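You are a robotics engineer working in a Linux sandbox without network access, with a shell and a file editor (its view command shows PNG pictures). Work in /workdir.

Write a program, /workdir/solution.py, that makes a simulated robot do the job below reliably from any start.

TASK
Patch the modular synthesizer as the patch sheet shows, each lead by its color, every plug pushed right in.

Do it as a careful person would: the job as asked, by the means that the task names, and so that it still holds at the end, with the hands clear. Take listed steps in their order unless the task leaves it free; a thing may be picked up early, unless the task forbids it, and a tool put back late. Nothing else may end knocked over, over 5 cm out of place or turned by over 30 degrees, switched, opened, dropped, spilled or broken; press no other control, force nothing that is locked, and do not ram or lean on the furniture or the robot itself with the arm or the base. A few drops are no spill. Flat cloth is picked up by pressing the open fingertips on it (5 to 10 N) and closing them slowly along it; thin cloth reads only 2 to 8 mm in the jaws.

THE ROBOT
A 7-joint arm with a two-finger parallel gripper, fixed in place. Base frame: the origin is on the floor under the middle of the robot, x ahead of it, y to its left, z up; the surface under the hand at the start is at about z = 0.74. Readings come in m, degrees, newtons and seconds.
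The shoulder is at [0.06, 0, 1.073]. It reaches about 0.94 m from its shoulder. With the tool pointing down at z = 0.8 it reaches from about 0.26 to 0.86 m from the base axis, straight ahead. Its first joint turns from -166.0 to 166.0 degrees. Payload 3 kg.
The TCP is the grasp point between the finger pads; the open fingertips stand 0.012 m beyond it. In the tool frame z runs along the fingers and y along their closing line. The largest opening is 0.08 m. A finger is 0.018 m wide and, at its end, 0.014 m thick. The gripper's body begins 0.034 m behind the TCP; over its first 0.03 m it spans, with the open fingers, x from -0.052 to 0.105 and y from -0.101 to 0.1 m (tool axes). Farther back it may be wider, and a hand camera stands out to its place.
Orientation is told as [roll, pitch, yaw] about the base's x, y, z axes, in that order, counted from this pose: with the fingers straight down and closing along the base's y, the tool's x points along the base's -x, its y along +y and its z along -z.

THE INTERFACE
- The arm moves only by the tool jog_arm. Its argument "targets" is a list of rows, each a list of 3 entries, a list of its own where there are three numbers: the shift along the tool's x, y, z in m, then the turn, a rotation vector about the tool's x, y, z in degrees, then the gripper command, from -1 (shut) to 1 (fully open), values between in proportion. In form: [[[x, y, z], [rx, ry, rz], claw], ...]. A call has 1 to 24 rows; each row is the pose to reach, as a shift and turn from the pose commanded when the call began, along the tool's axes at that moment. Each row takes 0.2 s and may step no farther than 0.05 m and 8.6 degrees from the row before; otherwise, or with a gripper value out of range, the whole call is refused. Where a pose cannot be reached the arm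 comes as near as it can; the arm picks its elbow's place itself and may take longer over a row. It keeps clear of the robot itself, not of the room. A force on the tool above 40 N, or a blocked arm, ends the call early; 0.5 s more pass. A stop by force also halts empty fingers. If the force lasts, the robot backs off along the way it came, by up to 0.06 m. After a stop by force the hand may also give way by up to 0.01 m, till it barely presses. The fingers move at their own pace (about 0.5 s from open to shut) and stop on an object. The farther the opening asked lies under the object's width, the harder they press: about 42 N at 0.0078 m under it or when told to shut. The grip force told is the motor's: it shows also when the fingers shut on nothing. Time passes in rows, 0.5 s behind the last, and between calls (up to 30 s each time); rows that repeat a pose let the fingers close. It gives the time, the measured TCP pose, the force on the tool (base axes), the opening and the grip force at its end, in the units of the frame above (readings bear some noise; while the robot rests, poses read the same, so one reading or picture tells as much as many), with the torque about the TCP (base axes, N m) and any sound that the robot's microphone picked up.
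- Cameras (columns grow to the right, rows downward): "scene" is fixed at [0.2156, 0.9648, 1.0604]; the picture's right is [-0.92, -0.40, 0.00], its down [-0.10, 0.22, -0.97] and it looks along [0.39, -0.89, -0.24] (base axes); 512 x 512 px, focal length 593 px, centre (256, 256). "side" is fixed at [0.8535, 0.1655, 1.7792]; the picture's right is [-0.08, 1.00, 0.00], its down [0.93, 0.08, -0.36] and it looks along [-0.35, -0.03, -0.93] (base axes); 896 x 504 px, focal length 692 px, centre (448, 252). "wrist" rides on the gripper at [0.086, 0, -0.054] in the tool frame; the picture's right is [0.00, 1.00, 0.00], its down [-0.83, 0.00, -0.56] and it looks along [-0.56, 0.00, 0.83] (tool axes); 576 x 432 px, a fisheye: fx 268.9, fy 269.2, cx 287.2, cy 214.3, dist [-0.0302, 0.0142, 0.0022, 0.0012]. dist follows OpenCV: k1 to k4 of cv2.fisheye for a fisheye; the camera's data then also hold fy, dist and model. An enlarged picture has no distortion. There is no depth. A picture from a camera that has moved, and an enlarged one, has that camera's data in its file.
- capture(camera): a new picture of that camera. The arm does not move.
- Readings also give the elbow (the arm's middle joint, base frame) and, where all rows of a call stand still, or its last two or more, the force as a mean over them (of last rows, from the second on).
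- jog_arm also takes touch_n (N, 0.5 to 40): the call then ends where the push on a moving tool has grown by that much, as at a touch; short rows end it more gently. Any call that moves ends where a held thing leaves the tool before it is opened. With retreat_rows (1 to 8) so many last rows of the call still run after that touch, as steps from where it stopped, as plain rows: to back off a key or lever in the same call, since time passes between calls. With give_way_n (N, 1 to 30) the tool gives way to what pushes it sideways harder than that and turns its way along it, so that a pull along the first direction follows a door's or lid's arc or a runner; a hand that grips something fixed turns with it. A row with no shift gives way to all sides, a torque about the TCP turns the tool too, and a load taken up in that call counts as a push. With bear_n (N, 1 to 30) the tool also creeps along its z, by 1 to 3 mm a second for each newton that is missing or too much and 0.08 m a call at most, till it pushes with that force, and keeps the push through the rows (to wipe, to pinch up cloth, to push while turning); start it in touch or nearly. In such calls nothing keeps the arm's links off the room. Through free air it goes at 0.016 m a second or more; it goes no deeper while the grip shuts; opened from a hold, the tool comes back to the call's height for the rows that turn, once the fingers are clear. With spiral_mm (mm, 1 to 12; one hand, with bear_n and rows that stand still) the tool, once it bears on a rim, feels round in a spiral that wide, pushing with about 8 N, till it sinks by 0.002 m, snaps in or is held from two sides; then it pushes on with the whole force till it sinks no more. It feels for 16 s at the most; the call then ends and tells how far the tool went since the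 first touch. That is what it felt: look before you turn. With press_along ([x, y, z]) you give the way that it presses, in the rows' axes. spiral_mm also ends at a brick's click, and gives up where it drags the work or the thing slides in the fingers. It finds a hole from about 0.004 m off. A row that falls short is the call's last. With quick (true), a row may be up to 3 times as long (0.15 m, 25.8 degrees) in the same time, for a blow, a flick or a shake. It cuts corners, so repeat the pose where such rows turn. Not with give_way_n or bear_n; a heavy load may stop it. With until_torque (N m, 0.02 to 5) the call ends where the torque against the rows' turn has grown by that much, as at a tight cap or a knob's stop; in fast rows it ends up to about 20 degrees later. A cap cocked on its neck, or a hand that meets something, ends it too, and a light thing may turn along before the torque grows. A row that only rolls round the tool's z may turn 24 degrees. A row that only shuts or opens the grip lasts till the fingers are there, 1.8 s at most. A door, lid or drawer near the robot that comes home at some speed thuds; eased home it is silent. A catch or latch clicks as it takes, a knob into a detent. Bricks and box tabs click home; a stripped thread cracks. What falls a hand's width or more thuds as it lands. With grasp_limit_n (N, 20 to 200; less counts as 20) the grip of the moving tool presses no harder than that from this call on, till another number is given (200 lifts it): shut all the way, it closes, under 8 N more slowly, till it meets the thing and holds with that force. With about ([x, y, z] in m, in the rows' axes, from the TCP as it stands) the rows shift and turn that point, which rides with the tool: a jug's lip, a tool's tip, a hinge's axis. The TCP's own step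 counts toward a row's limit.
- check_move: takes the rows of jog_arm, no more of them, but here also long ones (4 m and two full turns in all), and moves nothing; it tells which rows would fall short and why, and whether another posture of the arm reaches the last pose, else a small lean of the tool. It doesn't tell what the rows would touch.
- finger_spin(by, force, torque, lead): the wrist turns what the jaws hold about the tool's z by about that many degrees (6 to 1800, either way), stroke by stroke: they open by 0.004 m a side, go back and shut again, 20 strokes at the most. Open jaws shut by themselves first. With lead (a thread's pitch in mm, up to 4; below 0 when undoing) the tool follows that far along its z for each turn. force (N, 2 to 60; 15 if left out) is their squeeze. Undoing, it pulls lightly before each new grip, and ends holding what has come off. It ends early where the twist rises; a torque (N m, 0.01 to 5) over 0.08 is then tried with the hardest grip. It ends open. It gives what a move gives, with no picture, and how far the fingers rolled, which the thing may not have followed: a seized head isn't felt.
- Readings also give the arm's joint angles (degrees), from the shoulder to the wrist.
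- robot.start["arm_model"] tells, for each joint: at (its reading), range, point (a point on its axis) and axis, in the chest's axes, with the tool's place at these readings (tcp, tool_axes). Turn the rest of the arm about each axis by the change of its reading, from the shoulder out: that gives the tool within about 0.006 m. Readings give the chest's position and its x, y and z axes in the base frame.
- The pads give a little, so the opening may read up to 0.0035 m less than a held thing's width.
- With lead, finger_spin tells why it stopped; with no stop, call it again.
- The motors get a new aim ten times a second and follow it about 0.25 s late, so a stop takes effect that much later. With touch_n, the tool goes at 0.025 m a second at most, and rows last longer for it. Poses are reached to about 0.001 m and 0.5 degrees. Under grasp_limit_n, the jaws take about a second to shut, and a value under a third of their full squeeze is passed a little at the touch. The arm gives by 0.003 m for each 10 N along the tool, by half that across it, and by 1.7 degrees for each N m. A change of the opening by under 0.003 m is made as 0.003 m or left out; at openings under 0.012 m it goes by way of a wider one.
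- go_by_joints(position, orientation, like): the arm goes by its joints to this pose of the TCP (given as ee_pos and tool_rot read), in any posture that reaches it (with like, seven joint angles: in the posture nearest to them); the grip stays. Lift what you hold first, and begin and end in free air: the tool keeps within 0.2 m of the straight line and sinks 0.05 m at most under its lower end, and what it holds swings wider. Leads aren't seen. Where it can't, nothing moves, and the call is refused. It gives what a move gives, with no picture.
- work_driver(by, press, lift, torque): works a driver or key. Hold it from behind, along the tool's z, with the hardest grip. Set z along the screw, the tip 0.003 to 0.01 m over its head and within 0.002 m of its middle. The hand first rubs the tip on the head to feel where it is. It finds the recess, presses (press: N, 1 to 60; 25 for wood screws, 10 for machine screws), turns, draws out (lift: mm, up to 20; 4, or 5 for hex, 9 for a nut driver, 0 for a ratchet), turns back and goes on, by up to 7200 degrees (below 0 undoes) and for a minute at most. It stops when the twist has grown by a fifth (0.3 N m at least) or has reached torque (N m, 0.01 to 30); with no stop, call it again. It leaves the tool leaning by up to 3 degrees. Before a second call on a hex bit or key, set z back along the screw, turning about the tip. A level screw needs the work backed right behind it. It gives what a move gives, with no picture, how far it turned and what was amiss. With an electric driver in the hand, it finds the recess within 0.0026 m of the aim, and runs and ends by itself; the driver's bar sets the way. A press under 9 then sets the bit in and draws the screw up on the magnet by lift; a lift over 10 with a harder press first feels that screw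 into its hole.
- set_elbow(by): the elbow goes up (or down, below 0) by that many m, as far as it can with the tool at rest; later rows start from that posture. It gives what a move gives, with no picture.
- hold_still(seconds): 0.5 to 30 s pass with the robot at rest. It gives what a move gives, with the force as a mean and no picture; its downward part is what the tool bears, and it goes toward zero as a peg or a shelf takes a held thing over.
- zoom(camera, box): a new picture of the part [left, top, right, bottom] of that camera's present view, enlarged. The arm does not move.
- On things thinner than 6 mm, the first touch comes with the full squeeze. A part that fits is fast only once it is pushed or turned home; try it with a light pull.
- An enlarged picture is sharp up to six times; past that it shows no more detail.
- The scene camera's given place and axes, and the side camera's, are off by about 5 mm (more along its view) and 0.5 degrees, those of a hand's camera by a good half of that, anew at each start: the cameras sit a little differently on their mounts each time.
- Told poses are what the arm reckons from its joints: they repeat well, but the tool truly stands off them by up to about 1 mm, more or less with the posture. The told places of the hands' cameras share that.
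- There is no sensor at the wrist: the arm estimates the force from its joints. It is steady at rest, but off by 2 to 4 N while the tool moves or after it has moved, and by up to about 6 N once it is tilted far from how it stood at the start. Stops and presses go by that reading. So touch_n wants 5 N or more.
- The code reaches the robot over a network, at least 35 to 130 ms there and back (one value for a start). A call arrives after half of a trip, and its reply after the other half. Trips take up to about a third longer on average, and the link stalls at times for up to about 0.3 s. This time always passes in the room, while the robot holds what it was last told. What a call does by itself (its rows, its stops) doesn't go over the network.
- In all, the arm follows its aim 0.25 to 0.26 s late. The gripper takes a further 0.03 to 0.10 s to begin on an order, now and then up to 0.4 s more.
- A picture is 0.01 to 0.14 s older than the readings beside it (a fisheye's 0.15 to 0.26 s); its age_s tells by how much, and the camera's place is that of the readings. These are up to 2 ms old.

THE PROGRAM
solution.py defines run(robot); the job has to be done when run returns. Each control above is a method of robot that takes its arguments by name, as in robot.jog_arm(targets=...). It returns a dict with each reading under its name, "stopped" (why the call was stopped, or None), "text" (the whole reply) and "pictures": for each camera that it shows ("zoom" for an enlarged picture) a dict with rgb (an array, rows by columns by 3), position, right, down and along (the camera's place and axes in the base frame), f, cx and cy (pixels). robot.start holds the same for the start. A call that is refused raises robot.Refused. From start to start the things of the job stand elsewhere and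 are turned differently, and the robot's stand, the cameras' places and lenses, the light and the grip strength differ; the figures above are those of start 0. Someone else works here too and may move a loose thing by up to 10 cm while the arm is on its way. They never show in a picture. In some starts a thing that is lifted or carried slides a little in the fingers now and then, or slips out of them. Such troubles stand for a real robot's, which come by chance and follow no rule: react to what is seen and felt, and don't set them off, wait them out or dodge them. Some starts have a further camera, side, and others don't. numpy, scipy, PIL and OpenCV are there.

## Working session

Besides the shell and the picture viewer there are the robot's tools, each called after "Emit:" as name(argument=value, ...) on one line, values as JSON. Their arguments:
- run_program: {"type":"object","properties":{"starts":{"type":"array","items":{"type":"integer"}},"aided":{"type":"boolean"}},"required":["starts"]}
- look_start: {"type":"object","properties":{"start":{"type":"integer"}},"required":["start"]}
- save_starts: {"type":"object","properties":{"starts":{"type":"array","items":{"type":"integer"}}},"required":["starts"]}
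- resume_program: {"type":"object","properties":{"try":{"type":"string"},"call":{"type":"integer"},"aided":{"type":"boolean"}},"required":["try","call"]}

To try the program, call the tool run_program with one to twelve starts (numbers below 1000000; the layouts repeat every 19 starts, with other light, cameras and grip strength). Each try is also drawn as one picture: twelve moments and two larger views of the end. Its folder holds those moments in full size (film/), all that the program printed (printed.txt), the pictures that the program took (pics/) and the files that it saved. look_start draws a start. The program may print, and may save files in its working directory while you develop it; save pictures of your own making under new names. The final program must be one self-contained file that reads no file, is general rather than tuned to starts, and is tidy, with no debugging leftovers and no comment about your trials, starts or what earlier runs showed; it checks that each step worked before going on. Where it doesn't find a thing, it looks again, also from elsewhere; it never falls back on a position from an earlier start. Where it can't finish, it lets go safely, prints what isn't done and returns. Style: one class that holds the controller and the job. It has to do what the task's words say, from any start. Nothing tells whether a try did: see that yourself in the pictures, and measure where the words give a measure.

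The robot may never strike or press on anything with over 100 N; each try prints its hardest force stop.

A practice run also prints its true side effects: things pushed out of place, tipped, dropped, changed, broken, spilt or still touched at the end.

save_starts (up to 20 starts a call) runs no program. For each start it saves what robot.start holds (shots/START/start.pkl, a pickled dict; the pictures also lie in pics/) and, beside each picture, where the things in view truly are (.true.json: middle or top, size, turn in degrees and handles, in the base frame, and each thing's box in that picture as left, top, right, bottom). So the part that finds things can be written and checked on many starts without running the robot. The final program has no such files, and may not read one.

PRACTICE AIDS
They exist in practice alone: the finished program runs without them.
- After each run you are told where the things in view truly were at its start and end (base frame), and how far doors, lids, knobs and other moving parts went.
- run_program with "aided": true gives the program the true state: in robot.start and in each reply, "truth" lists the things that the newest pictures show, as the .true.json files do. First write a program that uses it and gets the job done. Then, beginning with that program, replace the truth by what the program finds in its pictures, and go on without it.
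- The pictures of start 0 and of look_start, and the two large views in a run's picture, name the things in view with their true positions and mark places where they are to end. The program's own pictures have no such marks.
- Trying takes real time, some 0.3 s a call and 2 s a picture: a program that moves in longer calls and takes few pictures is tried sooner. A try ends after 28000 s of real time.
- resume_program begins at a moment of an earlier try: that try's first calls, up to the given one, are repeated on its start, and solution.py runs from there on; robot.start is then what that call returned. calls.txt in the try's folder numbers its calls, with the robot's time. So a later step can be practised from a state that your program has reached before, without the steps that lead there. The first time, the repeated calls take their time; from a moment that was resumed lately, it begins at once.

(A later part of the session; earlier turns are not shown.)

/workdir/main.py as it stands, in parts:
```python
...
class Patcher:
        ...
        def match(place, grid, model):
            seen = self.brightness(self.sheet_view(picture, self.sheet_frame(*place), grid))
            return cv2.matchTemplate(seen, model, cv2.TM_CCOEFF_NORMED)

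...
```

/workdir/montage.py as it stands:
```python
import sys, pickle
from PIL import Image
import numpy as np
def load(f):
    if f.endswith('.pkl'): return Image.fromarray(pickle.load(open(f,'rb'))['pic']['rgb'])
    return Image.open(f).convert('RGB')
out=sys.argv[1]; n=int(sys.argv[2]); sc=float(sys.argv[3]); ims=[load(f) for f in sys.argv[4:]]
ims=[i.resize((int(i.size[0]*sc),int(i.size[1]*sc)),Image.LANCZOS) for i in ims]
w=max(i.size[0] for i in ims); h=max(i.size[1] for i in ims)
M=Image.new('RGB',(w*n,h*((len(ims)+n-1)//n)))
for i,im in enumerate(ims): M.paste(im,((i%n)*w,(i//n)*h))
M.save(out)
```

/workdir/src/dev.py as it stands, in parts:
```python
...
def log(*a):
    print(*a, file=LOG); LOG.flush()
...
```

View /tmp/m.png

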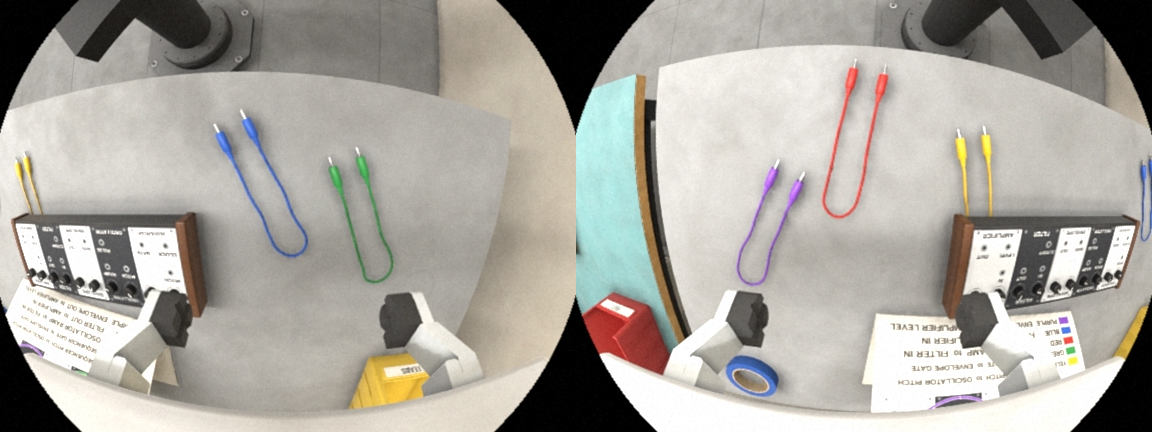

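```bash
cd /workdir && cat src/p5_hand.py
```

```text
    # ------------------------------------------------------------------ taking and laying plugs

    def middle(self, plug):
        return plug[0] + self.HOLD * plug[1]

    def tail(self, plug):
        return plug[0] + self.TAIL * plug[1]

    def lying(self, middle, heading, tilt=0.0):
        """A plug on the table with its tail toward the heading; a tilted one stands on its pin."""
        axis = self.level(heading) * np.cos(tilt) + self.UP * np.sin(tilt)
        height = max(self.BARREL, (self.PIN + self.HOLD) * np.sin(tilt) + 0.002)
        return np.r_[middle[:2], self.TABLE_Z + height] - self.HOLD * axis, axis

    def grasp_pose(self, plug, lean, roll=0.0, flip=False):
        """The tool pose that takes a plug as low on the pads as a table under it would allow."""
        heading = np.arctan2(plug[1][1], plug[1][0])
        turn = (Rotation.from_rotvec(np.arcsin(plug[1][2]) * self.level(heading - np.pi / 2))
                * Rotation.from_rotvec(roll * self.level(heading))).as_matrix()
        heading += np.pi * flip
        height = 0.012 * np.cos(lean) + 0.009 * abs(np.sin(lean)) + 0.018 * min(abs(roll), 0.14) - 0.0048
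        offset = height * self.UP + 0.003 * np.sin(lean) * self.level(heading)
        return self.middle(plug) + turn @ offset, turn @ self.attitude(heading, lean)

    def grasps(self, plug):
        """Tool poses that take a plug, the surest first; the last ones close along a wall of the case."""
        for roll, lean, flip in itertools.product((0, 0.14, -0.14, 0.4, -0.4), (0, 0.35, -0.3, 0.7, 1.1), (0, 1)):
            yield self.grasp_pose(plug, lean, roll, flip)
        for out, quarter, pitch in itertools.product((0.0, 0.005), range(4), (0, 0.35, -0.3, 0.7)):
            heading = self.case[3] + quarter * np.pi / 2
            axes = self.attitude(heading, pitch)
            position = self.middle(plug) - 0.004 * axes[:, 2] + out * np.sign(pitch) * self.level(heading)
            position[2] = max(position[2], self.TABLE_Z + 0.0135 + 0.003 * abs(pitch))
            if abs(plug[1] @ axes[:, 1]) < 0.75:
                yield position, axes

    def release_pose(self, plug, grasp, spot):
        """The tool pose that lays a plug on a spot, as flat as the grasp allows."""
        x, _, z = plug[1] @ grasp[1]
        lean = np.arctan2(z * np.sign(x), abs(x))
        allowed = np.clip(lean, -0.31, 0.79)
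        return self.above(self.grasp_pose(spot, allowed, flip=x > 0), 0.028 * np.sin(abs(lean - allowed)))

    def above(self, pose, height):
        return pose[0] + height * self.UP, pose[1]

    def is_free(self, poses, margin=0.003):
        return min(self.hand_clearance(*pose) for pose in poses) > margin

    def in_steps(self, poses, step=0.11, turn=0.6):
        """The poses with others between them, near enough for nearly straight moves by joints."""
        return poses[:1] + [part for pair in zip(poses, poses[1:]) for part in self.between(*pair, step, turn)]

    def look_again(self, colour, plug, spread):
        """The plug's pose as the camera sees it now, or None if it is not near there."""
        picture = self.zoom(plug[0] + np.outer((-0.022, 0.048), plug[1]))
        seen, share = self.fit_plug([picture], colour, plug, spread)
        if share < 0.6 or np.linalg.norm(self.middle(seen) - self.middle(plug)) > 0.012:
            return None
        if abs(self.middle(seen)[2] - self.TABLE_Z - self.BARREL) < 0.002 and abs(seen[1][2]) < 0.07:
            return self.lying(self.middle(seen), np.arctan2(seen[1][1], seen[1][0]))
        return seen

    def aim(self, colour, plug, grasp, spread):
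        """The plug as it is seen now and the grasp moved along with it; None if it is not seen."""
        seen = self.look_again(colour, plug, spread)
        if not seen or seen[1] @ plug[1] < np.cos(0.4):
            return None
        turn = np.arctan2(np.cross(plug[1], seen[1])[2], plug[1][:2] @ seen[1][:2])
        turn = Rotation.from_rotvec(turn * self.UP).as_matrix()
        return seen, (self.middle(seen) + turn @ (grasp[0] - self.middle(plug)), turn @ grasp[1])

    def reach_down(self, plug, grasp, anywhere):
        """Lowers the open fingers round a plug, feeling for a free place; tells whether that is its barrel.

        With anywhere, its pin or the cable behind it will do as well.
        """
        places = [(0.0, self.GAP), (0.0, 0.017)]
        if anywhere and abs(plug[1][2]) < 0.2:
            places += [(-0.028, 0.012), (0.03, 0.014)]
        for along, opening in places:
            goal = (grasp[0] + along * plug[1] * (1, 1, 0), grasp[1])
            if along and not self.is_free([goal]):
                continue
            self.opening = opening + 0.025 * abs(plug[1] @ grasp[1][:, 1])
            self.jog(*self.above(goal, 0.025), rest=2)
            self.jog(*goal, step=0.003, rest=2, touch_n=8)
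            if np.linalg.norm(self.pose[0] - goal[0]) < 0.005:
                return not along
            self.jog(self.pose[0] + 0.018 * self.UP)
        raise self.Trouble("something was under the fingers")

    def take(self, colour, plug, grasp, joints, anywhere=False):
        """Goes over a plug, looks at it again and grips it; returns the plug as it lay.

        Without a colour it takes a bit of cable, and does not look.
        """
        self.set_opening(0.05)
        self.travel(self.above(grasp, self.OVER), joints)
        self.settle()
        aimed = colour and self.aim(colour, plug, grasp, (0.004, 0.004, 0.0003, 0.15, 0.01))
        if colour and not aimed and self.case_distance(self.middle(plug)) > 0.06:
            raise self.Trouble("the plug was no longer where it had been")
        plug, grasp = aimed or (plug, grasp)
        by_barrel = self.reach_down(plug, grasp, anywhere) and colour
        if by_barrel:
            plug, grasp = self.aim(colour, plug, grasp, (0.004, 0.002, 0.0003, 0.1, 0.01)) or (plug, grasp)
            if np.linalg.norm(self.pose[0] - grasp[0]) > 0.002:
                self.jog(*grasp, step=0.003, rest=2, touch_n=8)
        self.set_opening(0.0)
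        self.trail = [(self.pose, self.joints)]
        if not (0.008 if by_barrel else 0.001) < self.state["opening"] < 0.018:
            raise self.Trouble("the fingers did not get it")
        return plug

    def lay_down(self, pose):
        """Lowers the held plug to a pose, or till it touches, and lets go."""
        self.jog(*self.above(pose, 0.018))
        self.jog(*self.above(pose, 0.001), step=0.003, touch_n=7)
        self.set_opening(self.GAP)
        self.trail = []
        self.jog(self.pose[0] + self.OVER * self.UP)

    def route(self, start, end):
        """The points of a way over the table that leads round the front corners of the case."""
        gaps = self.case_distance(np.linspace(start, end, 20))
        if gaps[0] < 0 or gaps.min() > min(0.05, gaps[0] - 0.002, gaps[-1] - 0.002):
            return [start, end]
        v = max(self.to_panel(np.array([start, end]))[:, 1], key=abs)
        return [start, np.r_[self.from_panel(-0.13, np.sign(v) * 0.26)[:2], start[2]], end]

    def parking_spots(self, colour, near, *avoid, gap=0.125):
        """Free places for a plug, about that gap or more from the case, the nearest first."""
        points, rgb, seen = self.top_view(self.overview, self.from_panel(-0.1, 0), 0.6, 0.002)
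        taken = np.any([self.colour_mask(rgb, each, 1) for each in self.HUES if each != colour], axis=0)
        room = ndimage.distance_transform_edt(~(taken & seen & (self.case_distance(points) > 0.005))) * 0.002
        points, room = points[::3, ::3].reshape(-1, 3), room[::3, ::3].ravel()
        costs = (np.linalg.norm(points - near, axis=1) + 5 * np.maximum(0, 0.04 - room)
                 + 6 * np.maximum(0, 0.055 - self.from_edge(points))
                 + 5 * np.maximum(0, gap - self.case_distance(points))
                 + sum(5 * np.maximum(0, 0.06 - np.linalg.norm(points - place, axis=1)) for place in avoid)
                 + sum(4 * np.maximum(0, np.linalg.norm(points - p, axis=1) - 0.24) for p in self.seated_plugs(colour))
                 + 2 * np.maximum(0, self.to_panel(points)[:, 0] + 0.06)
                 + 3 * np.maximum(0, np.hypot(*points.T[:2]) - 0.68))
        spots = []
        for point in points[np.argsort(costs)[:1500]]:
            if len(spots) < 5 and self.from_edge(point) > 0.035 and all(
                    np.linalg.norm(point - spot) > 0.04 for spot in spots):
                spots.append(point)
        return spots

    def plan_shift(self, plug, spot, pull=None, high=False):
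        """A grasp and a way that take a plug to a spot, or None.

        With a pull, the plug first makes that shift. A high way lifts the cable off the table, and comes
        down tail first.
        """
        for grasp in self.grasps(plug):
            end = self.release_pose(plug, grasp, spot)
            if not self.is_free([grasp, end]):
                continue
            if high:
                ahead = (end[0] - 0.09 * self.unit(spot[1] * (1, 1, 0)), end[1])
                poses = self.in_steps([self.above(grasp, 0.04), self.above(grasp, 0.14), self.above(ahead, 0.17),
                                       self.above(end, 0.03)])
            else:
                start = [self.above(grasp, 0.04)] if pull is None else self.in_steps(
                    [self.above(grasp, 0.012), (grasp[0] + pull, grasp[1])], 0.04)
                way = self.route(start[-1][0], np.r_[end[0][:2], max(grasp[0][2], end[0][2]) + 0.04])
                poses = start + self.in_steps([(point, grasp[1]) for point in way[:-1]] + [(way[-1], end[1])])[1:]
            if self.is_free(poses):
                course, room = self.plan([self.above(grasp, self.OVER), grasp, *poses, end])
                if room > (0.1 if pull is None else 0.2):
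                    return grasp, course[0], poses, course[2:-1], end
        return None

    def shift(self, colour, plug, spots, pull=None, high=False, by_cable=False):
        """Carries a plug to the first of the spots to which there is a way; tells whether there was one."""
        way = next(filter(None, (self.plan_shift(plug, spot, pull, high) for spot in spots)), None)
        if way:
            grasp, joints, poses, course, end = way
            self.take(None if by_cable else colour, plug, grasp, joints, anywhere=not by_cable)
            self.jog(self.pose[0] + (poses[0][0][2] - self.pose[0][2]) * self.UP)
            self.carry(poses[1:], course[1:], most=12 if pull is not None else 6.5 * by_cable)
            self.lay_down(end)
            self.last_seen[colour] = (self.middle(plug) + 2 * end[0]) / 3
        return bool(way)

    def ready(self, spots, tilt=0.0):
        """Plugs on those spots with their tails toward the back, as they are best taken for pushing in."""
        return [self.lying(spot, self.case[3], tilt) for spot in spots]

    def move_case(self, side, inward, backward=0.0):
        """Lifts a front corner of the case by its cheek and pushes it toward the other end and the back."""
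        back, left, _ = self.panel_axes()
        shift = backward * back - side * inward * left
        give = 0.007 * self.unit(shift)
        swing = -side * backward / (2 * self.CHEEK) * self.UP
        grasp = (self.from_panel(-0.09, side * self.CHEEK, -0.016), self.attitude(self.case[3]))
        course, _ = self.plan([self.above(grasp, 0.08), grasp, (grasp[0] + shift, grasp[1])])
        if not course:
            raise self.Trouble("the corner of the case was out of reach")
        self.set_opening(self.GAP)
        self.travel(self.above(grasp, 0.08), course[0])
        self.jog(*grasp, step=0.005, rest=2, touch_n=8)
        self.jog(grasp[0] + 0.02 * back, step=0.001, rest=2, touch_n=5)
        self.set_opening(0.0)
        if not 0.011 < self.state["opening"] < 0.017:
            raise self.Trouble("the fingers did not get the cheek of the case")
        position, axes = self.pose
        steps = [(0, 0.008), (0, 0.016), (0, 0.02), *zip(np.linspace(0, 1, 8)[1:], np.linspace(0.02, 0.023, 7)),
                 (1, 0.023), (1, 0.014), (0.93, 0.008)]
        self.follow([(position + share * (shift + give) + up * self.UP,
                      Rotation.from_rotvec(share * swing).as_matrix() @ axes) for share, up in steps])
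        if self.state["wrist_force"][2] < -6:
            self.jog(self.pose[0] - 0.01 * self.UP, step=0.002, touch_n=7)
        self.set_opening(self.GAP)
        self.jog(self.pose[0] - 0.01 * back)
        self.jog(self.pose[0] + 0.1 * self.UP)

    def way_home(self):
        """The move of a corner that takes the case back toward its own place; None if it stands there."""
        if self.case_home is None:
            return None
        moves = []
        for side in (1, -1):
            corner = (-self.CASE_HALF[0], side * self.CHEEK, 0)
            u, v, _ = self.to_panel(self.from_panel(*corner, case=self.case_home)) - corner
            moves.append((side, *np.clip([-side * v, u], 0, 0.06)))
        move = max(moves, key=lambda move: np.hypot(*move[1:]))
        return move if np.hypot(*move[1:]) > 0.018 else None

    def put_case_back(self):
        """Takes the case back to where it stood before a lead was got out from under it."""
        for _ in range(5):
            self.check_case()
            if not self.way_home():
                break
            self.move_case(*self.way_home())
        self.case_home = None
```

```bash
cd /workdir && grep -n "move_case \[-1.0, 0.0405\]" -B22 runs/040_start68/log.txt | cut -c1-190; grep -n -m1 "move_case TROUBLE" -B12 runs/040_start68/log.txt | cut -c1-190
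```

```text
256-   [249] go_ t314.5 p[0.3751, 0.3285, 0.9123] r[-0.1, 2.7, -5.1] F[0.8, -1.6, 0.1] op0.0801 q[27, 0, 19, 144, 3, 37, 48] 
257-   [251] zoom
258-fit_either_way (3, '[-171, -117, -38] hd-49 tl11', 1.0, '') 
259-   [252] go_ t318.2 p[0.4337, 0.2643, 0.9123] r[0.1, 2.0, 35.2] F[-0.6, -1.5, 0.0] op0.0801 q[21, 1, 14, 144, 0, 37, 0] 
260-   [253] go_ t320.2 p[0.4805, 0.1896, 0.9118] r[0.1, 2.6, 75.1] F[-1.4, -0.4, 0.0] op0.0801 q[15, 1, 10, 143, -4, 37, -48] 
261-   [255] zoom
262-   [256] go_ t323.3 p[0.4663, 0.2124, 0.9123] r[0.0, 2.0, 35.0] F[0.0, -1.7, -0.1] op0.0801 q[17, 1, 11, 144, -1, 37, -7] 
263-   [257] go_ t325.1 p[0.4496, 0.2333, 0.9122] r[-0.1, 2.8, -5.0] F[-0.6, -1.5, 0.4] op0.0801 q[18, 0, 12, 144, 2, 38, 34] 
264-   [259] zoom
265-fit_either_way (3, '[-162, -243, -40] hd4 tl1', 1.0, '') 
266-find_plugs ('blue', ['[-171, -117, -38] hd-49 tl11 cr0.00 ', '[-162, -243, -40] hd4 tl1 cr0.00 ']) 
267-caught_at ([-0.046, -0.197, -0.041], [-0.213, -0.17], 0.095) 
268-   [260] jog t328.7 p[0.4498, 0.2334, 0.9122] r[-0.1, 2.8, -4.9] F[-0.2, -1.5, 0.5] op0.023 q[18, 0, 12, 144, 2, 38, 34] 
269-   [261] go_ t330.2 p[0.5316, 0.3112, 0.8508] r[-0.2, 0.1, 35.0] F[-0.5, -0.4, 0.8] op0.023 q[19, 23, 14, 124, -10, 34, 6] 
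270-   [262] jog t334.4 p[0.5319, 0.3118, 0.7706] r[0.1, -0.1, 35.2] F[-0.4, -0.6, 1.3] op0.023 q[22, 34, 11, 122, -14, 25, 8] 
271-   [263] jog t337.6 p[0.539, 0.3178, 0.771] r[0.1, -0.1, 35.3] F[-1.3, -2.7, 1.9] op0.023 q[22, 35, 11, 120, -14, 26, 8] stopped in row 13: the force on the tool changed by as much 
272-   [264] jog t339.0 p[0.539, 0.3176, 0.771] r[-0.1, -0.2, 35.2] F[-0.2, -2.7, 1.4] op0.014 q[22, 35, 11, 120, -14, 26, 8] 
273-   [265] jog t342.2 p[0.5157, 0.3499, 0.7795] r[0.0, 0.1, 34.7] F[1.0, -7.8, -11.1] op0.014 q[25, 34, 11, 120, -14, 28, 12] 
274-   [266] jog t344.1 p[0.5153, 0.3494, 0.7726] r[-0.1, 0.3, 34.7] F[-0.9, -0.2, -12.9] op0.014 q[26, 35, 11, 120, -14, 27, 12] stopped in row 6: the force on the tool changed by as much a
275-   [267] jog t345.5 p[0.5156, 0.3495, 0.7721] r[-0.2, -0.3, 34.7] F[-0.6, -0.5, 0.5] op0.023 q[26, 35, 11, 120, -14, 26, 13] 
276-   [268] jog t346.4 p[0.5076, 0.3439, 0.7722] r[-0.2, -0.3, 34.7] F[-0.4, 0.3, 0.3] op0.023 q[26, 34, 11, 122, -14, 25, 13] 
277-   [269] jog t347.9 p[0.5075, 0.3432, 0.8725] r[-0.2, -0.2, 34.7] F[-0.2, -0.5, 0.4] op0.023 q[22, 20, 15, 124, -9, 36, 9] 
278:move_case [-1.0, 0.0405] 
295-   [289] zoom
296-   [290] go_ t373.0 p[0.4642, 0.2089, 0.9122] r[-0.1, 2.2, 34.9] F[-0.8, -0.7, 0.3] op0.0801 q[15, 1, 12, 144, -1, 38, -7] 
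297-   [291] go_ t374.8 p[0.4482, 0.2301, 0.912] r[-0.1, 2.7, -5.2] F[1.1, -1.7, 0.1] op0.0801 q[17, 0, 14, 145, 2, 37, 34] 
298-   [293] zoom
299-fit_either_way (3, '[-166, -245, -40] hd3 tl1', 0.98, '') 
300-find_plugs ('blue', ['[-171, -118, -38] hd-48 tl11 cr0.00 ', '[-166, -245, -40] hd3 tl1 cr0.00 ']) 
301-caught_at ([-0.054, -0.197, -0.041], [-0.213, -0.168], 0.105) 
302-   [294] jog t378.4 p[0.4484, 0.2299, 0.912] r[-0.1, 2.7, -5.1] F[0.6, -1.7, 0.3] op0.023 q[17, 0, 14, 145, 2, 37, 33] 
303-   [295] go_ t379.9 p[0.5321, 0.3113, 0.8515] r[-0.1, -0.1, 35.2] F[-0.5, -0.8, 0.5] op0.023 q[18, 23, 15, 124, -11, 34, 6] 
304-   [296] jog t384.3 p[0.531, 0.3115, 0.7703] r[0.0, 0.3, 35.0] F[0.5, -0.8, 1.5] op0.023 q[21, 34, 12, 122, -15, 26, 9] 
305-   [297] jog t386.4 p[0.5348, 0.3139, 0.771] r[0.0, 0.2, 35.1] F[-0.3, -2.2, 1.2] op0.023 q[21, 34, 12, 121, -15, 26, 9] stopped in row 7: the force on the tool changed by as much a
306-   [298] jog t387.8 p[0.535, 0.3141, 0.77] r[0.0, 0.2, 35.1] F[0.7, -1.1, 0.6] op0.0 q[21, 34, 12, 121, -15, 26, 9] 
307:move_case TROUBLE the fingers did not get the cheek of the case
```

```bash
cd /workdir && sed -n 279,286p runs/040_start68/log.txt | cut -c1-150; ls runs/040_start68/pics | grep wrist.png | tr '\n' ' '; echo; grep -v '^   \[' runs/040_start72/log.txt | grep -v '^plan_' | cut -c1-170 | grep -n "purple" -A3 | head -90
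```

```text
begin_lead ========== 
   [270] jog t349.5 p[0.5074, 0.3432, 0.8725] r[-0.2, -0.2, 34.7] F[-0.1, -0.7, 0.4] op0.0801 q[22, 20, 15, 124, -9, 36, 9] 
   [271] go_ t351.2 p[0.4491, 0.4955, 0.9924] r[-0.1, 8.4, 34.9] F[-1.0, -0.4, -0.5] op0.0801 q[34, 24, 20, 97, -6, 68, 21] 
   [273] capture
   [274] go_ t355.1 p[0.444, 0.2719, 0.9754] r[0.0, 14.2, 35.2] F[-0.5, -1.1, 0.5] op0.0801 q[20, 2, 15, 129, 0, 63, 0] 
   [276] capture
   [277] zoom
   [278] zoom
000_wrist.png 001_wrist.png 004_wrist.png 008_wrist.png 013_wrist.png 019_wrist.png 024_wrist.png 038_wrist.png 041_wrist.png 046_wrist.png 050_wrist.png 087_wrist.png 088_wrist.png 092_wrist.png 096_wrist.png 140_wrist.png 143_wrist.png 183_wrist.png 186_wrist.png 219_wrist.png 220_wrist.png 224_wrist.png 227_wrist.png 275_wrist.png 278_wrist.png 311_wrist.png 315_wrist.png 343_wrist.png 350_wrist.png 353_wrist.png 382_wrist.png 385_wrist.png 412_wrist.png 419_wrist.png 430_wrist.png 433_wrist.png 455_wrist.png 
118:find_plugs ('purple', ['[-113, -463, -39] hd111 tl-5 cr0.50 ', '[-132, -459, -40] hd82 tl0 cr0.64 ']) 
119-caught_at None 
120-reach_down (False, 0.012) 
121:take ('purple', [0, 5, 111], '[-113, -462, -41] hd111 tl0', '') 
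122-begin_lead ========== 
123-fit_either_way (3, '[-164, -378, -40] hd25 tl-2', 0.97, '') 
124:find_plugs ('purple', ['[-164, -378, -40] hd25 tl-2 cr0.57 ']) 
125-caught_at None 
126-reach_down (False, 0.012) 
127:take ('purple', [0, 2, 25], '[-163, -377, -41] hd25 tl0', '') 
128-begin_lead ========== 
129-fit_either_way (3, '[-173, -329, -40] hd0 tl-2', 0.97, '') 
130:find_plugs ('purple', ['[-173, -329, -40] hd0 tl-2 cr0.56 ']) 
131-caught_at None 
132-reach_down (False, 0.012) 
133:take ('purple', [0, 2, 0], '[-173, -330, -41] hd0 tl0', '') 
134-begin_lead ========== 
135-fit_either_way (3, '[-193, -293, -40] hd1 tl-2', 0.98, '') 
136:find_plugs ('purple', ['[-193, -293, -40] hd1 tl-2 cr0.57 ']) 
137-caught_at None 
138-reach_down (False, 0.012) 
139:take ('purple', [0, 2, 1], '[-193, -293, -41] hd1 tl0', '') 
140-begin_lead ========== 
141-fit_either_way (3, '[-210, -253, -40] hd0 tl-2', 0.98, '') 
142:find_plugs ('purple', ['[-210, -253, -40] hd0 tl-2 cr0.56 ']) 
143-caught_at None 
144-reach_down (False, 0.012) 
145:take ('purple', [0, 2, 0], '[-210, -253, -41] hd0 tl0', '') 
146-begin_lead ========== 
147-fit_either_way (3, '[-225, -212, -40] hd0 tl-2', 0.97, '') 
148:find_plugs ('purple', ['[-225, -212, -40] hd0 tl-2 cr0.56 ']) 
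149-caught_at ([-0.075, -0.208, -0.041], [-0.209, -0.208], 0.104) 
150-reach_down (False, 0.014) 
151:take ('purple', [0, 2, 0], '[-224, -212, -41] hd0 tl0', '') 
152-begin_lead ========== 
153-fit_either_way (3, '[-296, -256, -40] hd10 tl-1', 0.96, '') 
154:find_plugs ('purple', ['[-296, -256, -40] hd10 tl-1 cr0.63 ']) 
155-caught_at None 
156-reach_down (False, 0.012) 
157:take ('purple', [0, 1, 10], '[-296, -256, -41] hd10 tl0', '') 
158-begin_lead ========== 
159-fit_either_way (2, '[-230, -268, -15] hd169 tl27', 0.72, '') 
160:find_plugs ('purple', ['[-230, -268, -15] hd169 tl27 cr0.31 ']) 
161-caught_at None 
162-take TROUBLE the plug was no longer where it had been
163-begin_lead TROUBLE the plug was no longer where it had been
--
165:find_plugs ('purple', ['[-229, -268, -16] hd169 tl27 cr0.33 ']) 
166-caught_at None 
167-take TROUBLE the plug was no longer where it had been
168-begin_lead TROUBLE the plug was no longer where it had been
--
175:find_plugs ('purple', ['[-279, -257, -39] hd-47 tl5 cr0.54 ']) 
176-caught_at None 
177-reach_down (False, 0.012) 
178:take ('purple', [0, -5, -47], '[-280, -257, -39] hd-47 tl5', '') 
179-begin_lead ========== 
180-fit_either_way (2, '[-209, -218, -21] hd-7 tl-16', 0.81, '') 
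181:find_plugs ('purple', ['[-209, -218, -21] hd-7 tl-16 cr0.24 ']) 
182-caught_at ([-0.065, -0.208, -0.041], [-0.209, -0.206], 0.04) 
183-take TROUBLE the plug was no longer where it had been
184-begin_lead TROUBLE the plug was no longer where it had been
--
186:find_plugs ('purple', ['[-209, -218, -21] hd-6 tl-16 cr0.21 ']) 
187-caught_at ([-0.066, -0.208, -0.041], [-0.209, -0.206], 0.033) 
188-take TROUBLE the plug was no longer where it had been
189-begin_lead TROUBLE the plug was no longer where it had been
--
202:find_plugs ('purple', ['[-208, -218, -21] hd-6 tl-16 cr0.23 ']) 
203-caught_at ([-0.066, -0.208, -0.041], [-0.209, -0.206], 0.034) 
204-take TROUBLE the plug was no longer where it had been
205-begin_lead TROUBLE the plug was no longer where it had been
--
208:find_plugs ('purple', ['[-200, -210, -40] hd-15 tl1 cr0.66 ', '[-202, -226, -40] hd-1 tl-2 cr0.64 ']) 
209-caught_at ([-0.065, -0.208, -0.041], [-0.209, -0.206], 0.032) 
210-reach_down (False, 0.012) 
211:take ('purple', [0, -1, -15], '[-200, -210, -41] hd-15 tl0', '') 
212-begin_lead ========== 
213-fit_either_way (3, '[-225, -200, -40] hd-14 tl1', 1.0, '') 
214-fit_either_way (3, '[-222, -225, -40] hd4 tl-2', 1.0, '') 
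215:find_plugs ('purple', ['[-225, -200, -40] hd-14 tl1 cr0.35 ', '[-222, -225, -40] hd4 tl-2 cr0.46 ']) 
216-caught_at ([-0.074, -0.208, -0.041], [-0.209, -0.206], 0.029) 
217-reach_down (False, 0.012) 
218:take ('purple', [0, -1, -14], '[-226, -199, -41] hd-14 tl0', '') 
219-begin_lead ========== 
220-fit_either_way (3, '[-230, -176, -41] hd-26 tl1', 1.0, '') 
221-fit_either_way (3, '[-241, -223, -41] hd4 tl0', 1.0, '') 
222:find_plugs ('purple', ['[-230, -176, -41] hd-26 tl1 cr0.00 ', '[-241, -223, -41] hd4 tl0 cr0.00 ']) 
223-caught_at None 
224-reach_down (True, 0.023) 
```

```bash
cd /workdir && cat src/p4_plug.py
```

```text
    # ------------------------------------------------------------------ seeing plugs

    def outline(self, front, axis, eye):
        """Points on the outline of a plug's coloured body as it is seen from the eye."""
        sight = eye - front
        toward = self.unit(sight - (sight @ axis) * axis)
        side = np.cross(axis, toward)
        along, radius = self.PROFILE.T[..., None]
        lean = radius / (sight @ toward)
        middle = front + along * axis + radius * lean * toward
        angle = np.radians([20, 35, 50, 62, 118, 130, 145, 160])[:, None]
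        rim = front + 0.005 * (np.cos(angle) * side + np.sin(angle) * toward * np.sign(sight @ axis))
        return np.r_[middle + radius * side, middle - radius * side, rim]

    def outside(self, picture, colour, points):
        """How far points are seen outside the patches of a colour, and the size of a pixel there."""
        if colour not in picture:
            mask = self.colour_mask(picture["rgb"], colour)
            depth = ndimage.distance_transform_edt(~mask) - ndimage.distance_transform_edt(mask)
            picture[colour] = cv2.GaussianBlur((depth - 0.5 * np.sign(depth)).astype(np.float32), (0, 0), 1)
        size = (points - picture["position"]) @ picture["along"] / picture["f"]
        pixels = np.moveaxis(self.project(picture, points), -1, 0)[::-1]
        return ndimage.map_coordinates(picture[colour], pixels, order=1, mode="nearest") * size, size

    def fit_plug(self, pictures, colour, guess, spread, side=None):
        """Fits a plug's pose to its outlines; also tells the share of the outline that agrees.

        spread is how far the guess may be off: along the axis, sideways, in the third direction,
        and in angle toward these two.
        """
        front, axis = guess
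        side = self.unit(np.cross(self.UP, axis) if side is None else side - (side @ axis) * axis)
        frame = np.array([axis, side, np.cross(axis, side)])
        eyes = [self.camera_frame(picture)[0] for picture in pictures]

        def pose(change):
            change = change[:5] * spread
            turned = self.unit(axis + change[3:] @ frame[1:])
            return front + change[:3] @ frame + self.HOLD * (axis - turned), turned

        def misses(change):
            gaps = [self.outside(picture, colour, self.outline(*pose(change), eye))
                    for picture, eye in zip(pictures, eyes)]
            return np.concatenate([gap - 0.5 * change[5] * size for gap, size in gaps])

        def costs(change, scale):
            gaps = misses(change)
            return np.r_[np.sign(gaps) * np.sqrt(np.log1p((gaps / scale) ** 2)) / 0.7, change]

        grain = 0.00005 + 0.7 * max(self.outside(picture, colour, front[None])[1][0] for picture in pictures)
        change = np.zeros(6)
        for scale in (0.002, 0.0007, 1.5 * grain):
            change = least_squares(costs, change, args=(scale,), method="lm", diff_step=1e-4, max_nfev=200).x
        return pose(change), float(np.mean(np.abs(misses(change)) < min(0.0002 + 2 * grain, 0.0008)))

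    def top_view(self, picture, middle, half, cell=0.001):
        """A grid of points at the height of lying plugs, their colours, and which of them are in view."""
        x, y = np.mgrid[-half:half:cell, -half:half:cell]
        points = np.stack([middle[0] + x, middle[1] + y, np.full_like(x, self.TABLE_Z + self.BARREL)], -1)
        return points, self.rectify(picture, points), self.in_view(picture, points, 2)

    def at_height(self, picture, points, z):
        """Where the lines of sight to points pass that height."""
        eye = self.camera_frame(picture)[0]
        return eye + (points - eye) * (eye[2] - z) / (eye[2] - points[..., 2:])

    @staticmethod
    def long_axis(points):
        """The middle of a cloud of points and the direction in which it is longest."""
        return points.mean(0), np.linalg.svd(points - points.mean(0), full_matrices=False)[2][0]

    def seated_plugs(self, colour):
        """Points along the seated plugs of a colour."""
        return [self.from_panel(*self.JACKS[jack], h) for jack, held in self.seated.items() if held == colour
                for h in (0.005, 0.015, 0.025)]

    def plug_spots(self, picture, colour, middle):
        """The middles of the thick patches of a colour that may be loose plugs."""
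        points, rgb, seen = self.top_view(picture, middle, 0.3)
        depth = ndimage.distance_transform_edt(self.colour_mask(rgb, colour, 2) & seen)
        labels, _ = ndimage.label(depth > 3.7)
        spots = []
        for label, window in enumerate(ndimage.find_objects(labels), 1):
            inside = labels[window] == label
            core = points[window][inside]
            if not (15 < len(core) < 1500 and 4.5 < depth[window][inside].max() < 14):
                continue
            centre = core.mean(0)
            u, v, _ = self.to_panel(centre)
            if self.from_edge(centre) > -0.03 and u < 0.22 and abs(v) < 0.65 and not any(
                    np.linalg.norm(self.at_height(picture, centre, plug[2]) - plug) < 0.009
                    for plug in self.seated_plugs(colour)):
                spots.append(centre)
        return spots

    def zoom_plug(self, centre):
        return self.zoom(centre + 0.04 * np.r_[np.eye(3), -np.eye(3)])

    def fit_either_way(self, pictures, colour, centre, axis):
        fits = [self.fit_plug(pictures, colour, (centre - 0.013 * way, way), (0.005, 0.005, 0.005, 0.4, 0.4))
                for way in (axis, -axis)]
        return max(fits, key=lambda fit: fit[1])

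    def measure_plug(self, picture, colour, centre):
        """The plug that a thick patch shows, however it lies, found by looking from two more sides."""
        aim = self.at_height(picture, centre, self.TABLE_Z + 0.025)
        pictures = [picture]
        for turn in (0.7, -0.7):
            self.look_at(aim, 0.24, self.case[3] + turn, 0.05)
            pictures.append(self.zoom(aim + 0.05 * np.r_[np.eye(3), -np.eye(3)]))
        x, y, z = np.mgrid[-0.021:0.021:0.0015, -0.021:0.021:0.0015, 0.002:0.1:0.0015]
        points = self.at_height(picture, centre, self.TABLE_Z + z[..., None]) + np.stack([x, y, 0 * z], -1)
        gaps = np.sort([self.outside(view, colour, points)[0] for view in pictures], axis=0)
        loose = np.min([np.linalg.norm(points - p, axis=-1) for p in self.seated_plugs(colour)] or [1], 0) > 0.012
        fits = [(None, 0.0)]
        for gap in gaps[-1], gaps[-2]:      # one of the views may be hidden
            labels, count = ndimage.label((gap < -0.0037) & loose)
            for label in range(1, count + 1):
                core = points[labels == label]
                views = [view for view in pictures if self.outside(view, colour, core)[0].mean() < -0.002]
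                if len(core) > 20 and len(views) > 1 and np.hypot(x, y)[labels == label].min() < 0.005:
                    fits.append(self.fit_either_way(views, colour, *self.long_axis(core)))
            plug, share = max(fits, key=lambda fit: fit[1])
            if share > 0.7:
                return plug
        return None

    def crowded(self, picture, plug):
        """Whether other plugs or cables take up the room for the fingers beside a plug."""
        front, axis = plug
        along, across = np.mgrid[-11:12, -27:28] * 0.001
        side = self.unit(np.cross(self.UP, axis))
        rgb = self.rectify(picture, front + (self.HOLD + along)[..., None] * axis + across[..., None] * side)
        taken = np.any([self.colour_mask(rgb, colour, 2) for colour in self.HUES], axis=0)
        return max(taken[across > 0.0095].mean(), taken[across < -0.0095].mean())

    def find_plugs(self, colour, count):
        """One or more loose plugs of a colour, and how crowded each is."""
        views = [(self.from_panel(u, v, -self.CASE_HEIGHT), pitch) for u, v, pitch in (
            (-0.12, 0, 0.2), (-0.05, -0.33, 0.3), (-0.05, 0.33, 0.3), (-0.08, -0.12, -0.1), (-0.08, 0.12, -0.1),
            (0.05, -0.45, 0.3), (0.05, 0.45, 0.3), (0.07, 0, 0.55))]
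        if colour in self.last_seen:
            views.insert(0, (self.last_seen[colour] + 0.02 * self.panel_axes()[0], 0.25))
        for place, pitch in views:
            plugs, crowding = [], []
            try:
                self.look_at(place, 0.32, self.case[3], pitch)
                wide = self.capture()
                spots = sorted(self.plug_spots(wide, colour, place), key=lambda spot: np.linalg.norm(spot - place))
                if spots and colour not in self.last_seen:
                    self.last_seen[colour] = spots[0]
                for spot, picture in [(spot, self.zoom_plug(spot)) for spot in spots[:count + 1]]:
                    plug = len(plugs) < count and self.measure_plug(picture, colour, spot)
                    if plug and all(np.linalg.norm(self.middle(plug) - self.middle(p)) > 0.01 for p in plugs):
                        plugs.append(plug)
                        crowding.append(self.crowded(picture, plug))
            except self.Trouble:
                pass
            if plugs:
                self.last_seen[colour] = np.mean([self.middle(plug) for plug in plugs], axis=0)
                self.overview = wide
                return plugs, crowding
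        raise self.Trouble("no loose plug was found")

    def trace_lead(self, colour):
        """A grid of points round a lead in the overview, and which of them each colour covers."""
        points, rgb, seen = self.top_view(self.overview, self.last_seen[colour], 0.25)
        seen &= self.case_distance(points) > 0
        seen &= self.case_distance(self.at_height(self.overview, points, self.case[2])) > 0
        masks = {}
        for each in self.HUES:
            labels, _ = ndimage.label(self.colour_mask(rgb, each, 2, 0.13) & seen, np.ones((3, 3)))
            masks[each] = (labels > 0) & (np.bincount(labels.ravel())[labels] > 60)
        return points, masks

    def caught_at(self, colour):
        """The points at which a lead goes under the case, and how much of it is there; None if it lies clear."""
        points, masks = self.trace_lead(colour)
        on_table = masks[colour] & (self.from_edge(points) > 0.008)
        outlines, _ = cv2.findContours(on_table.astype(np.uint8), cv2.RETR_LIST, cv2.CHAIN_APPROX_NONE)
        hidden = self.LEAD - sum(cv2.arcLength(cv2.approxPolyDP(line, 2, True), True) for line in outlines) / 2000
        points = points[on_table]
        tops = self.at_height(self.overview, points, self.case[2])
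        touching = np.minimum(self.case_distance(points), self.case_distance(tops)) < 0.004
        if touching.any() and (hidden > 0.028 or self.snags[colour]):
            return points[touching], hidden
        return None

    def cable_piece(self, colour):
        """A bit of a lead's cable with room beside it, posed like a plug; or None.

        It lies near the table's edge if the lead hangs over that, and else near a plug.
        """
        points, masks = self.trace_lead(colour)
        inside = self.from_edge(points)
        if (masks[colour] & (inside < -0.002)).sum() > 10:
            off = 3 * inside
        else:
            from_plug = ndimage.distance_transform_edt(ndimage.distance_transform_edt(masks[colour]) < 4) / 1000
            off = np.where(from_plug > 0.03, 0.7 * np.abs(from_plug - 0.06), 1)
        taken = ndimage.uniform_filter(np.any(list(masks.values()), axis=0).astype(float), 45)
        usable = masks[colour] & (off < 1) & (self.case_distance(points) > 0.03) & (inside > 0.012)
        if not usable.any():
            return None
        best = points[usable][np.argmin((taken + off)[usable])]
        middle, axis = self.long_axis(points[masks[colour] & (np.linalg.norm(points - best, axis=-1) < 0.01)])
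        axis = axis if axis @ self.panel_axes()[0] > 0 else -axis
        return self.lying(middle, np.arctan2(axis[1], axis[0]))

    def cable_in_air(self, colour, jack):
        """Bits of the cable between a loose plug and a seated one, posed like plugs, from the loose end on."""
        place, seated = self.last_seen[colour], self.from_panel(*self.JACKS[jack], self.TAIL)
        x, y, z = np.mgrid[-0.21:0.21:0.002, -0.21:0.21:0.002, 0.002:0.13:0.002].reshape(3, -1)
        points = np.c_[place[0] + x, place[1] + y, self.TABLE_Z + z]
        for turn, pitch in ((0.7, 0.3), (0.0, -0.1), (-0.7, 0.3)):
            self.look_at((place + seated) / 2, 0.27, self.case[3] + turn, pitch)
            picture = self.capture()
            points = points[self.in_view(picture, points)]
            points = points[self.outside(picture, colour, points)[0] < 0]
        reach = np.linalg.norm(points - place, axis=1)
        usable = (self.clearance(points) > 0.008) & (reach > 0.04) & (np.linalg.norm(points - seated, axis=1) > 0.08)
        pieces = []
        for point in points[usable][np.argsort(reach[usable])]:
            near = points[np.linalg.norm(points - point, axis=1) < 0.012]
            if len(near) > 12 and all(np.linalg.norm(self.middle(piece) - point) > 0.015 for piece in pieces):
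                middle, axis = self.long_axis(near)
                axis = axis if axis @ (middle - place) > 0 else -axis
                pieces.append((middle - self.HOLD * axis, axis))
        return sorted(pieces, key=lambda piece: abs(piece[1][2]) > 0.7)

    def stands_in(self, colour, jack):
        """How far a plug of that colour stands proud of a jack, None if none is seen in it; and the picture."""
        spot = self.from_panel(*self.JACKS[jack])
        picture = self.zoom(spot + np.outer((-0.02, 0.05), self.UP))
        side = np.cross(self.UP, spot - picture["position"])
        (front, _), share = self.fit_plug([picture], colour, (spot, self.UP), (0.004, 0.001, 0.0003, 0.01, 0.005), side)
        proud = front[2] - spot[2]
        return proud if share > 0.5 and proud > -0.003 else None, picture
```

```bash
cd /workdir && python - <<'E'
import re
L=open('runs/040_start72/log.txt').read().split('\n')
last=None
for i,l in enumerate(L):
    m=re.match(r'\s+\[(\d+)\] capture',l)
    if m: last=m.group(1)
    if l.startswith("find_plugs ('purple'"): print(last,l[:110])
E
ls runs/040_start72/pics | grep wrist.png | tr '\n' ' ' | cut -c300-
```

```text
592 find_plugs ('purple', ['[-113, -463, -39] hd111 tl-5 cr0.50 ', '[-132, -459, -40] hd82 tl0 cr0.64 ']) 
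639 find_plugs ('purple', ['[-164, -378, -40] hd25 tl-2 cr0.57 ']) 
672 find_plugs ('purple', ['[-173, -329, -40] hd0 tl-2 cr0.56 ']) 
705 find_plugs ('purple', ['[-193, -293, -40] hd1 tl-2 cr0.57 ']) 
739 find_plugs ('purple', ['[-210, -253, -40] hd0 tl-2 cr0.56 ']) 
773 find_plugs ('purple', ['[-225, -212, -40] hd0 tl-2 cr0.56 ']) 
813 find_plugs ('purple', ['[-296, -256, -40] hd10 tl-1 cr0.63 ']) 
847 find_plugs ('purple', ['[-230, -268, -15] hd169 tl27 cr0.31 ']) 
872 find_plugs ('purple', ['[-229, -268, -16] hd169 tl27 cr0.33 ']) 
917 find_plugs ('purple', ['[-279, -257, -39] hd-47 tl5 cr0.54 ']) 
952 find_plugs ('purple', ['[-209, -218, -21] hd-7 tl-16 cr0.24 ']) 
989 find_plugs ('purple', ['[-209, -218, -21] hd-6 tl-16 cr0.21 ']) 
1048 find_plugs ('purple', ['[-208, -218, -21] hd-6 tl-16 cr0.23 ']) 
1069 find_plugs ('purple', ['[-200, -210, -40] hd-15 tl1 cr0.66 ', '[-202, -226, -40] hd-1 tl-2 cr0.64 ']) 
1114 find_plugs ('purple', ['[-225, -200, -40] hd-14 tl1 cr0.35 ', '[-222, -225, -40] hd4 tl-2 cr0.46 ']) 
1159 find_plugs ('purple', ['[-230, -176, -41] hd-26 tl1 cr0.00 ', '[-241, -223, -41] hd4 tl0 cr0.00 ']) 
1215 find_plugs ('purple', ['[-130, 8, -29] hd-11 tl31 cr0.00 ']) 
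.png 1135_wrist.png 1177_wrist.png 1180_wrist.png 121_wrist.png 1223_wrist.png 1226_wrist.png 124_wrist.png 1280_wrist.png 1283_wrist.png 1323_wrist.png 1326_wrist.png 1364_wrist.png 172_wrist.png 175_wrist.png 242_wrist.png 245_wrist.png 289_wrist.png 293_wrist.png 351_wrist.png 354_wrist.png 390_wrist.png 393_wrist.png 428_wrist.png 431_wrist.png 463_wrist.png 466_wrist.png 512_wrist.png 535_wrist.png 538_wrist.png 598_wrist.png 601_wrist.png 644_wrist.png 647_wrist.png 692_wrist.png 695_wrist.png 726_wrist.png 729_wrist.png 760_wrist.png 763_wrist.png 795_wrist.png 798_wrist.png 830_wrist.png 833_wrist.png 871_wrist.png 874_wrist.png 905_wrist.png 908_wrist.png 931_wrist.png 934_wrist.png 955_wrist.png 977_wrist.png 980_wrist.png 
```

```bash
cd /workdir/runs/040_start72/pics && python /workdir/montage.py /tmp/m.png 4 0.55 648_zoom.png 696_zoom.png 730_zoom.png 799_zoom.png 875_zoom.png 909_zoom.png 981_zoom.png 1136_zoom.png 2>&1 | tail -2; cd ../../040_start68/pics; python /workdir/montage.py /tmp/m2.png 2 0.9 224_wrist.png 275_wrist.png
```

```text
(no output)
```

View /tmp/m.png

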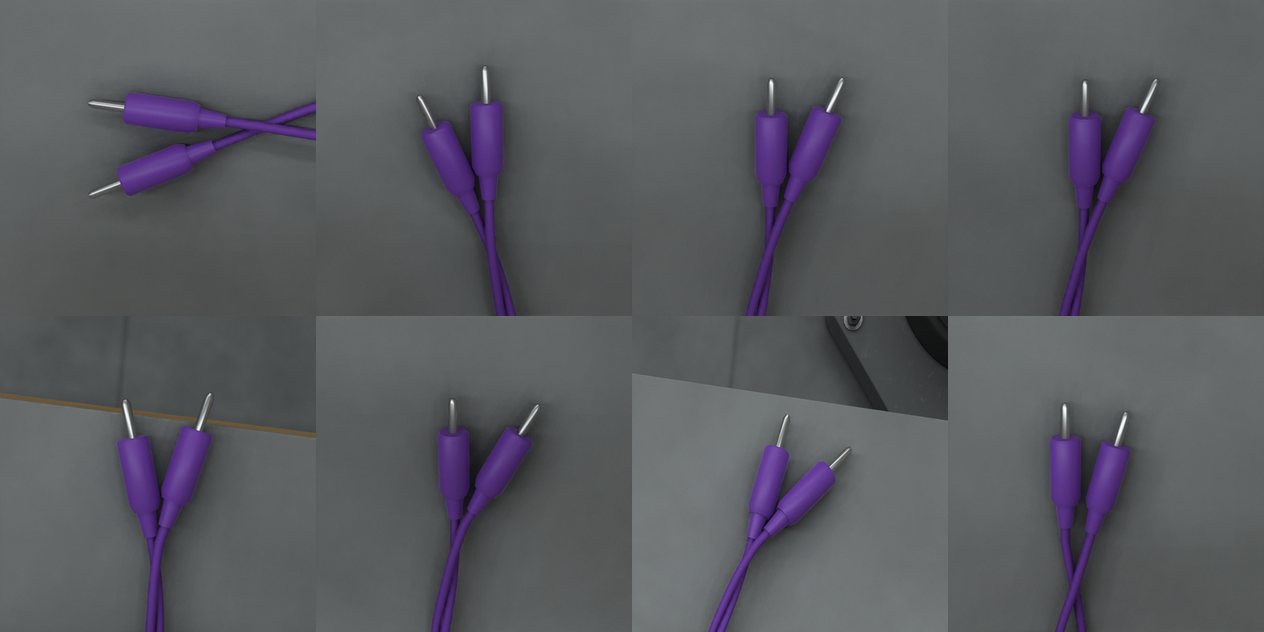

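View /tmp/m2.png

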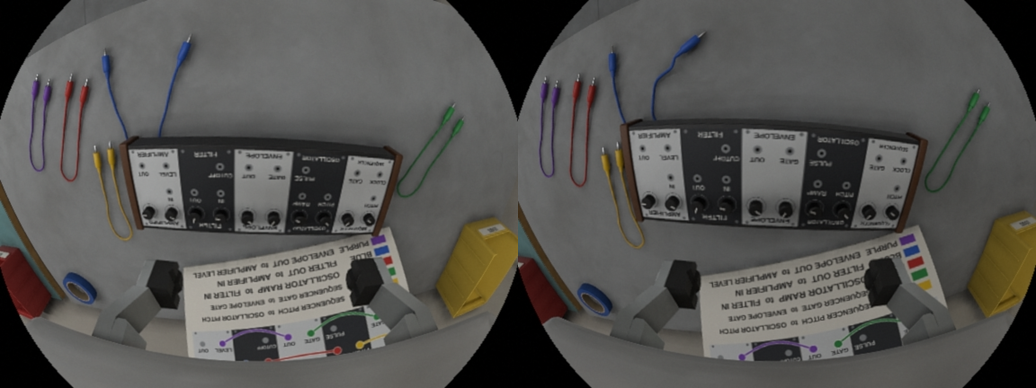

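```bash
cd /workdir/runs/040_start68; grep -n "capture" calls.txt | sed -n 18,30p | cut -c1-100; cd pics; python /workdir/montage.py /tmp/m2.png 2 0.9 311_wrist.png 343_wrist.png
```

```text
158:158 194.0 s capture
188:188 239.0 s capture
189:189 239.1 s capture
192:192 242.6 s capture
195:195 247.5 s capture
239:239 304.2 s capture
242:242 307.5 s capture
273:273 352.5 s capture
276:276 356.4 s capture
303:303 393.7 s capture
309:309 400.8 s capture
312:312 404.0 s capture
339:339 441.6 s capture
```

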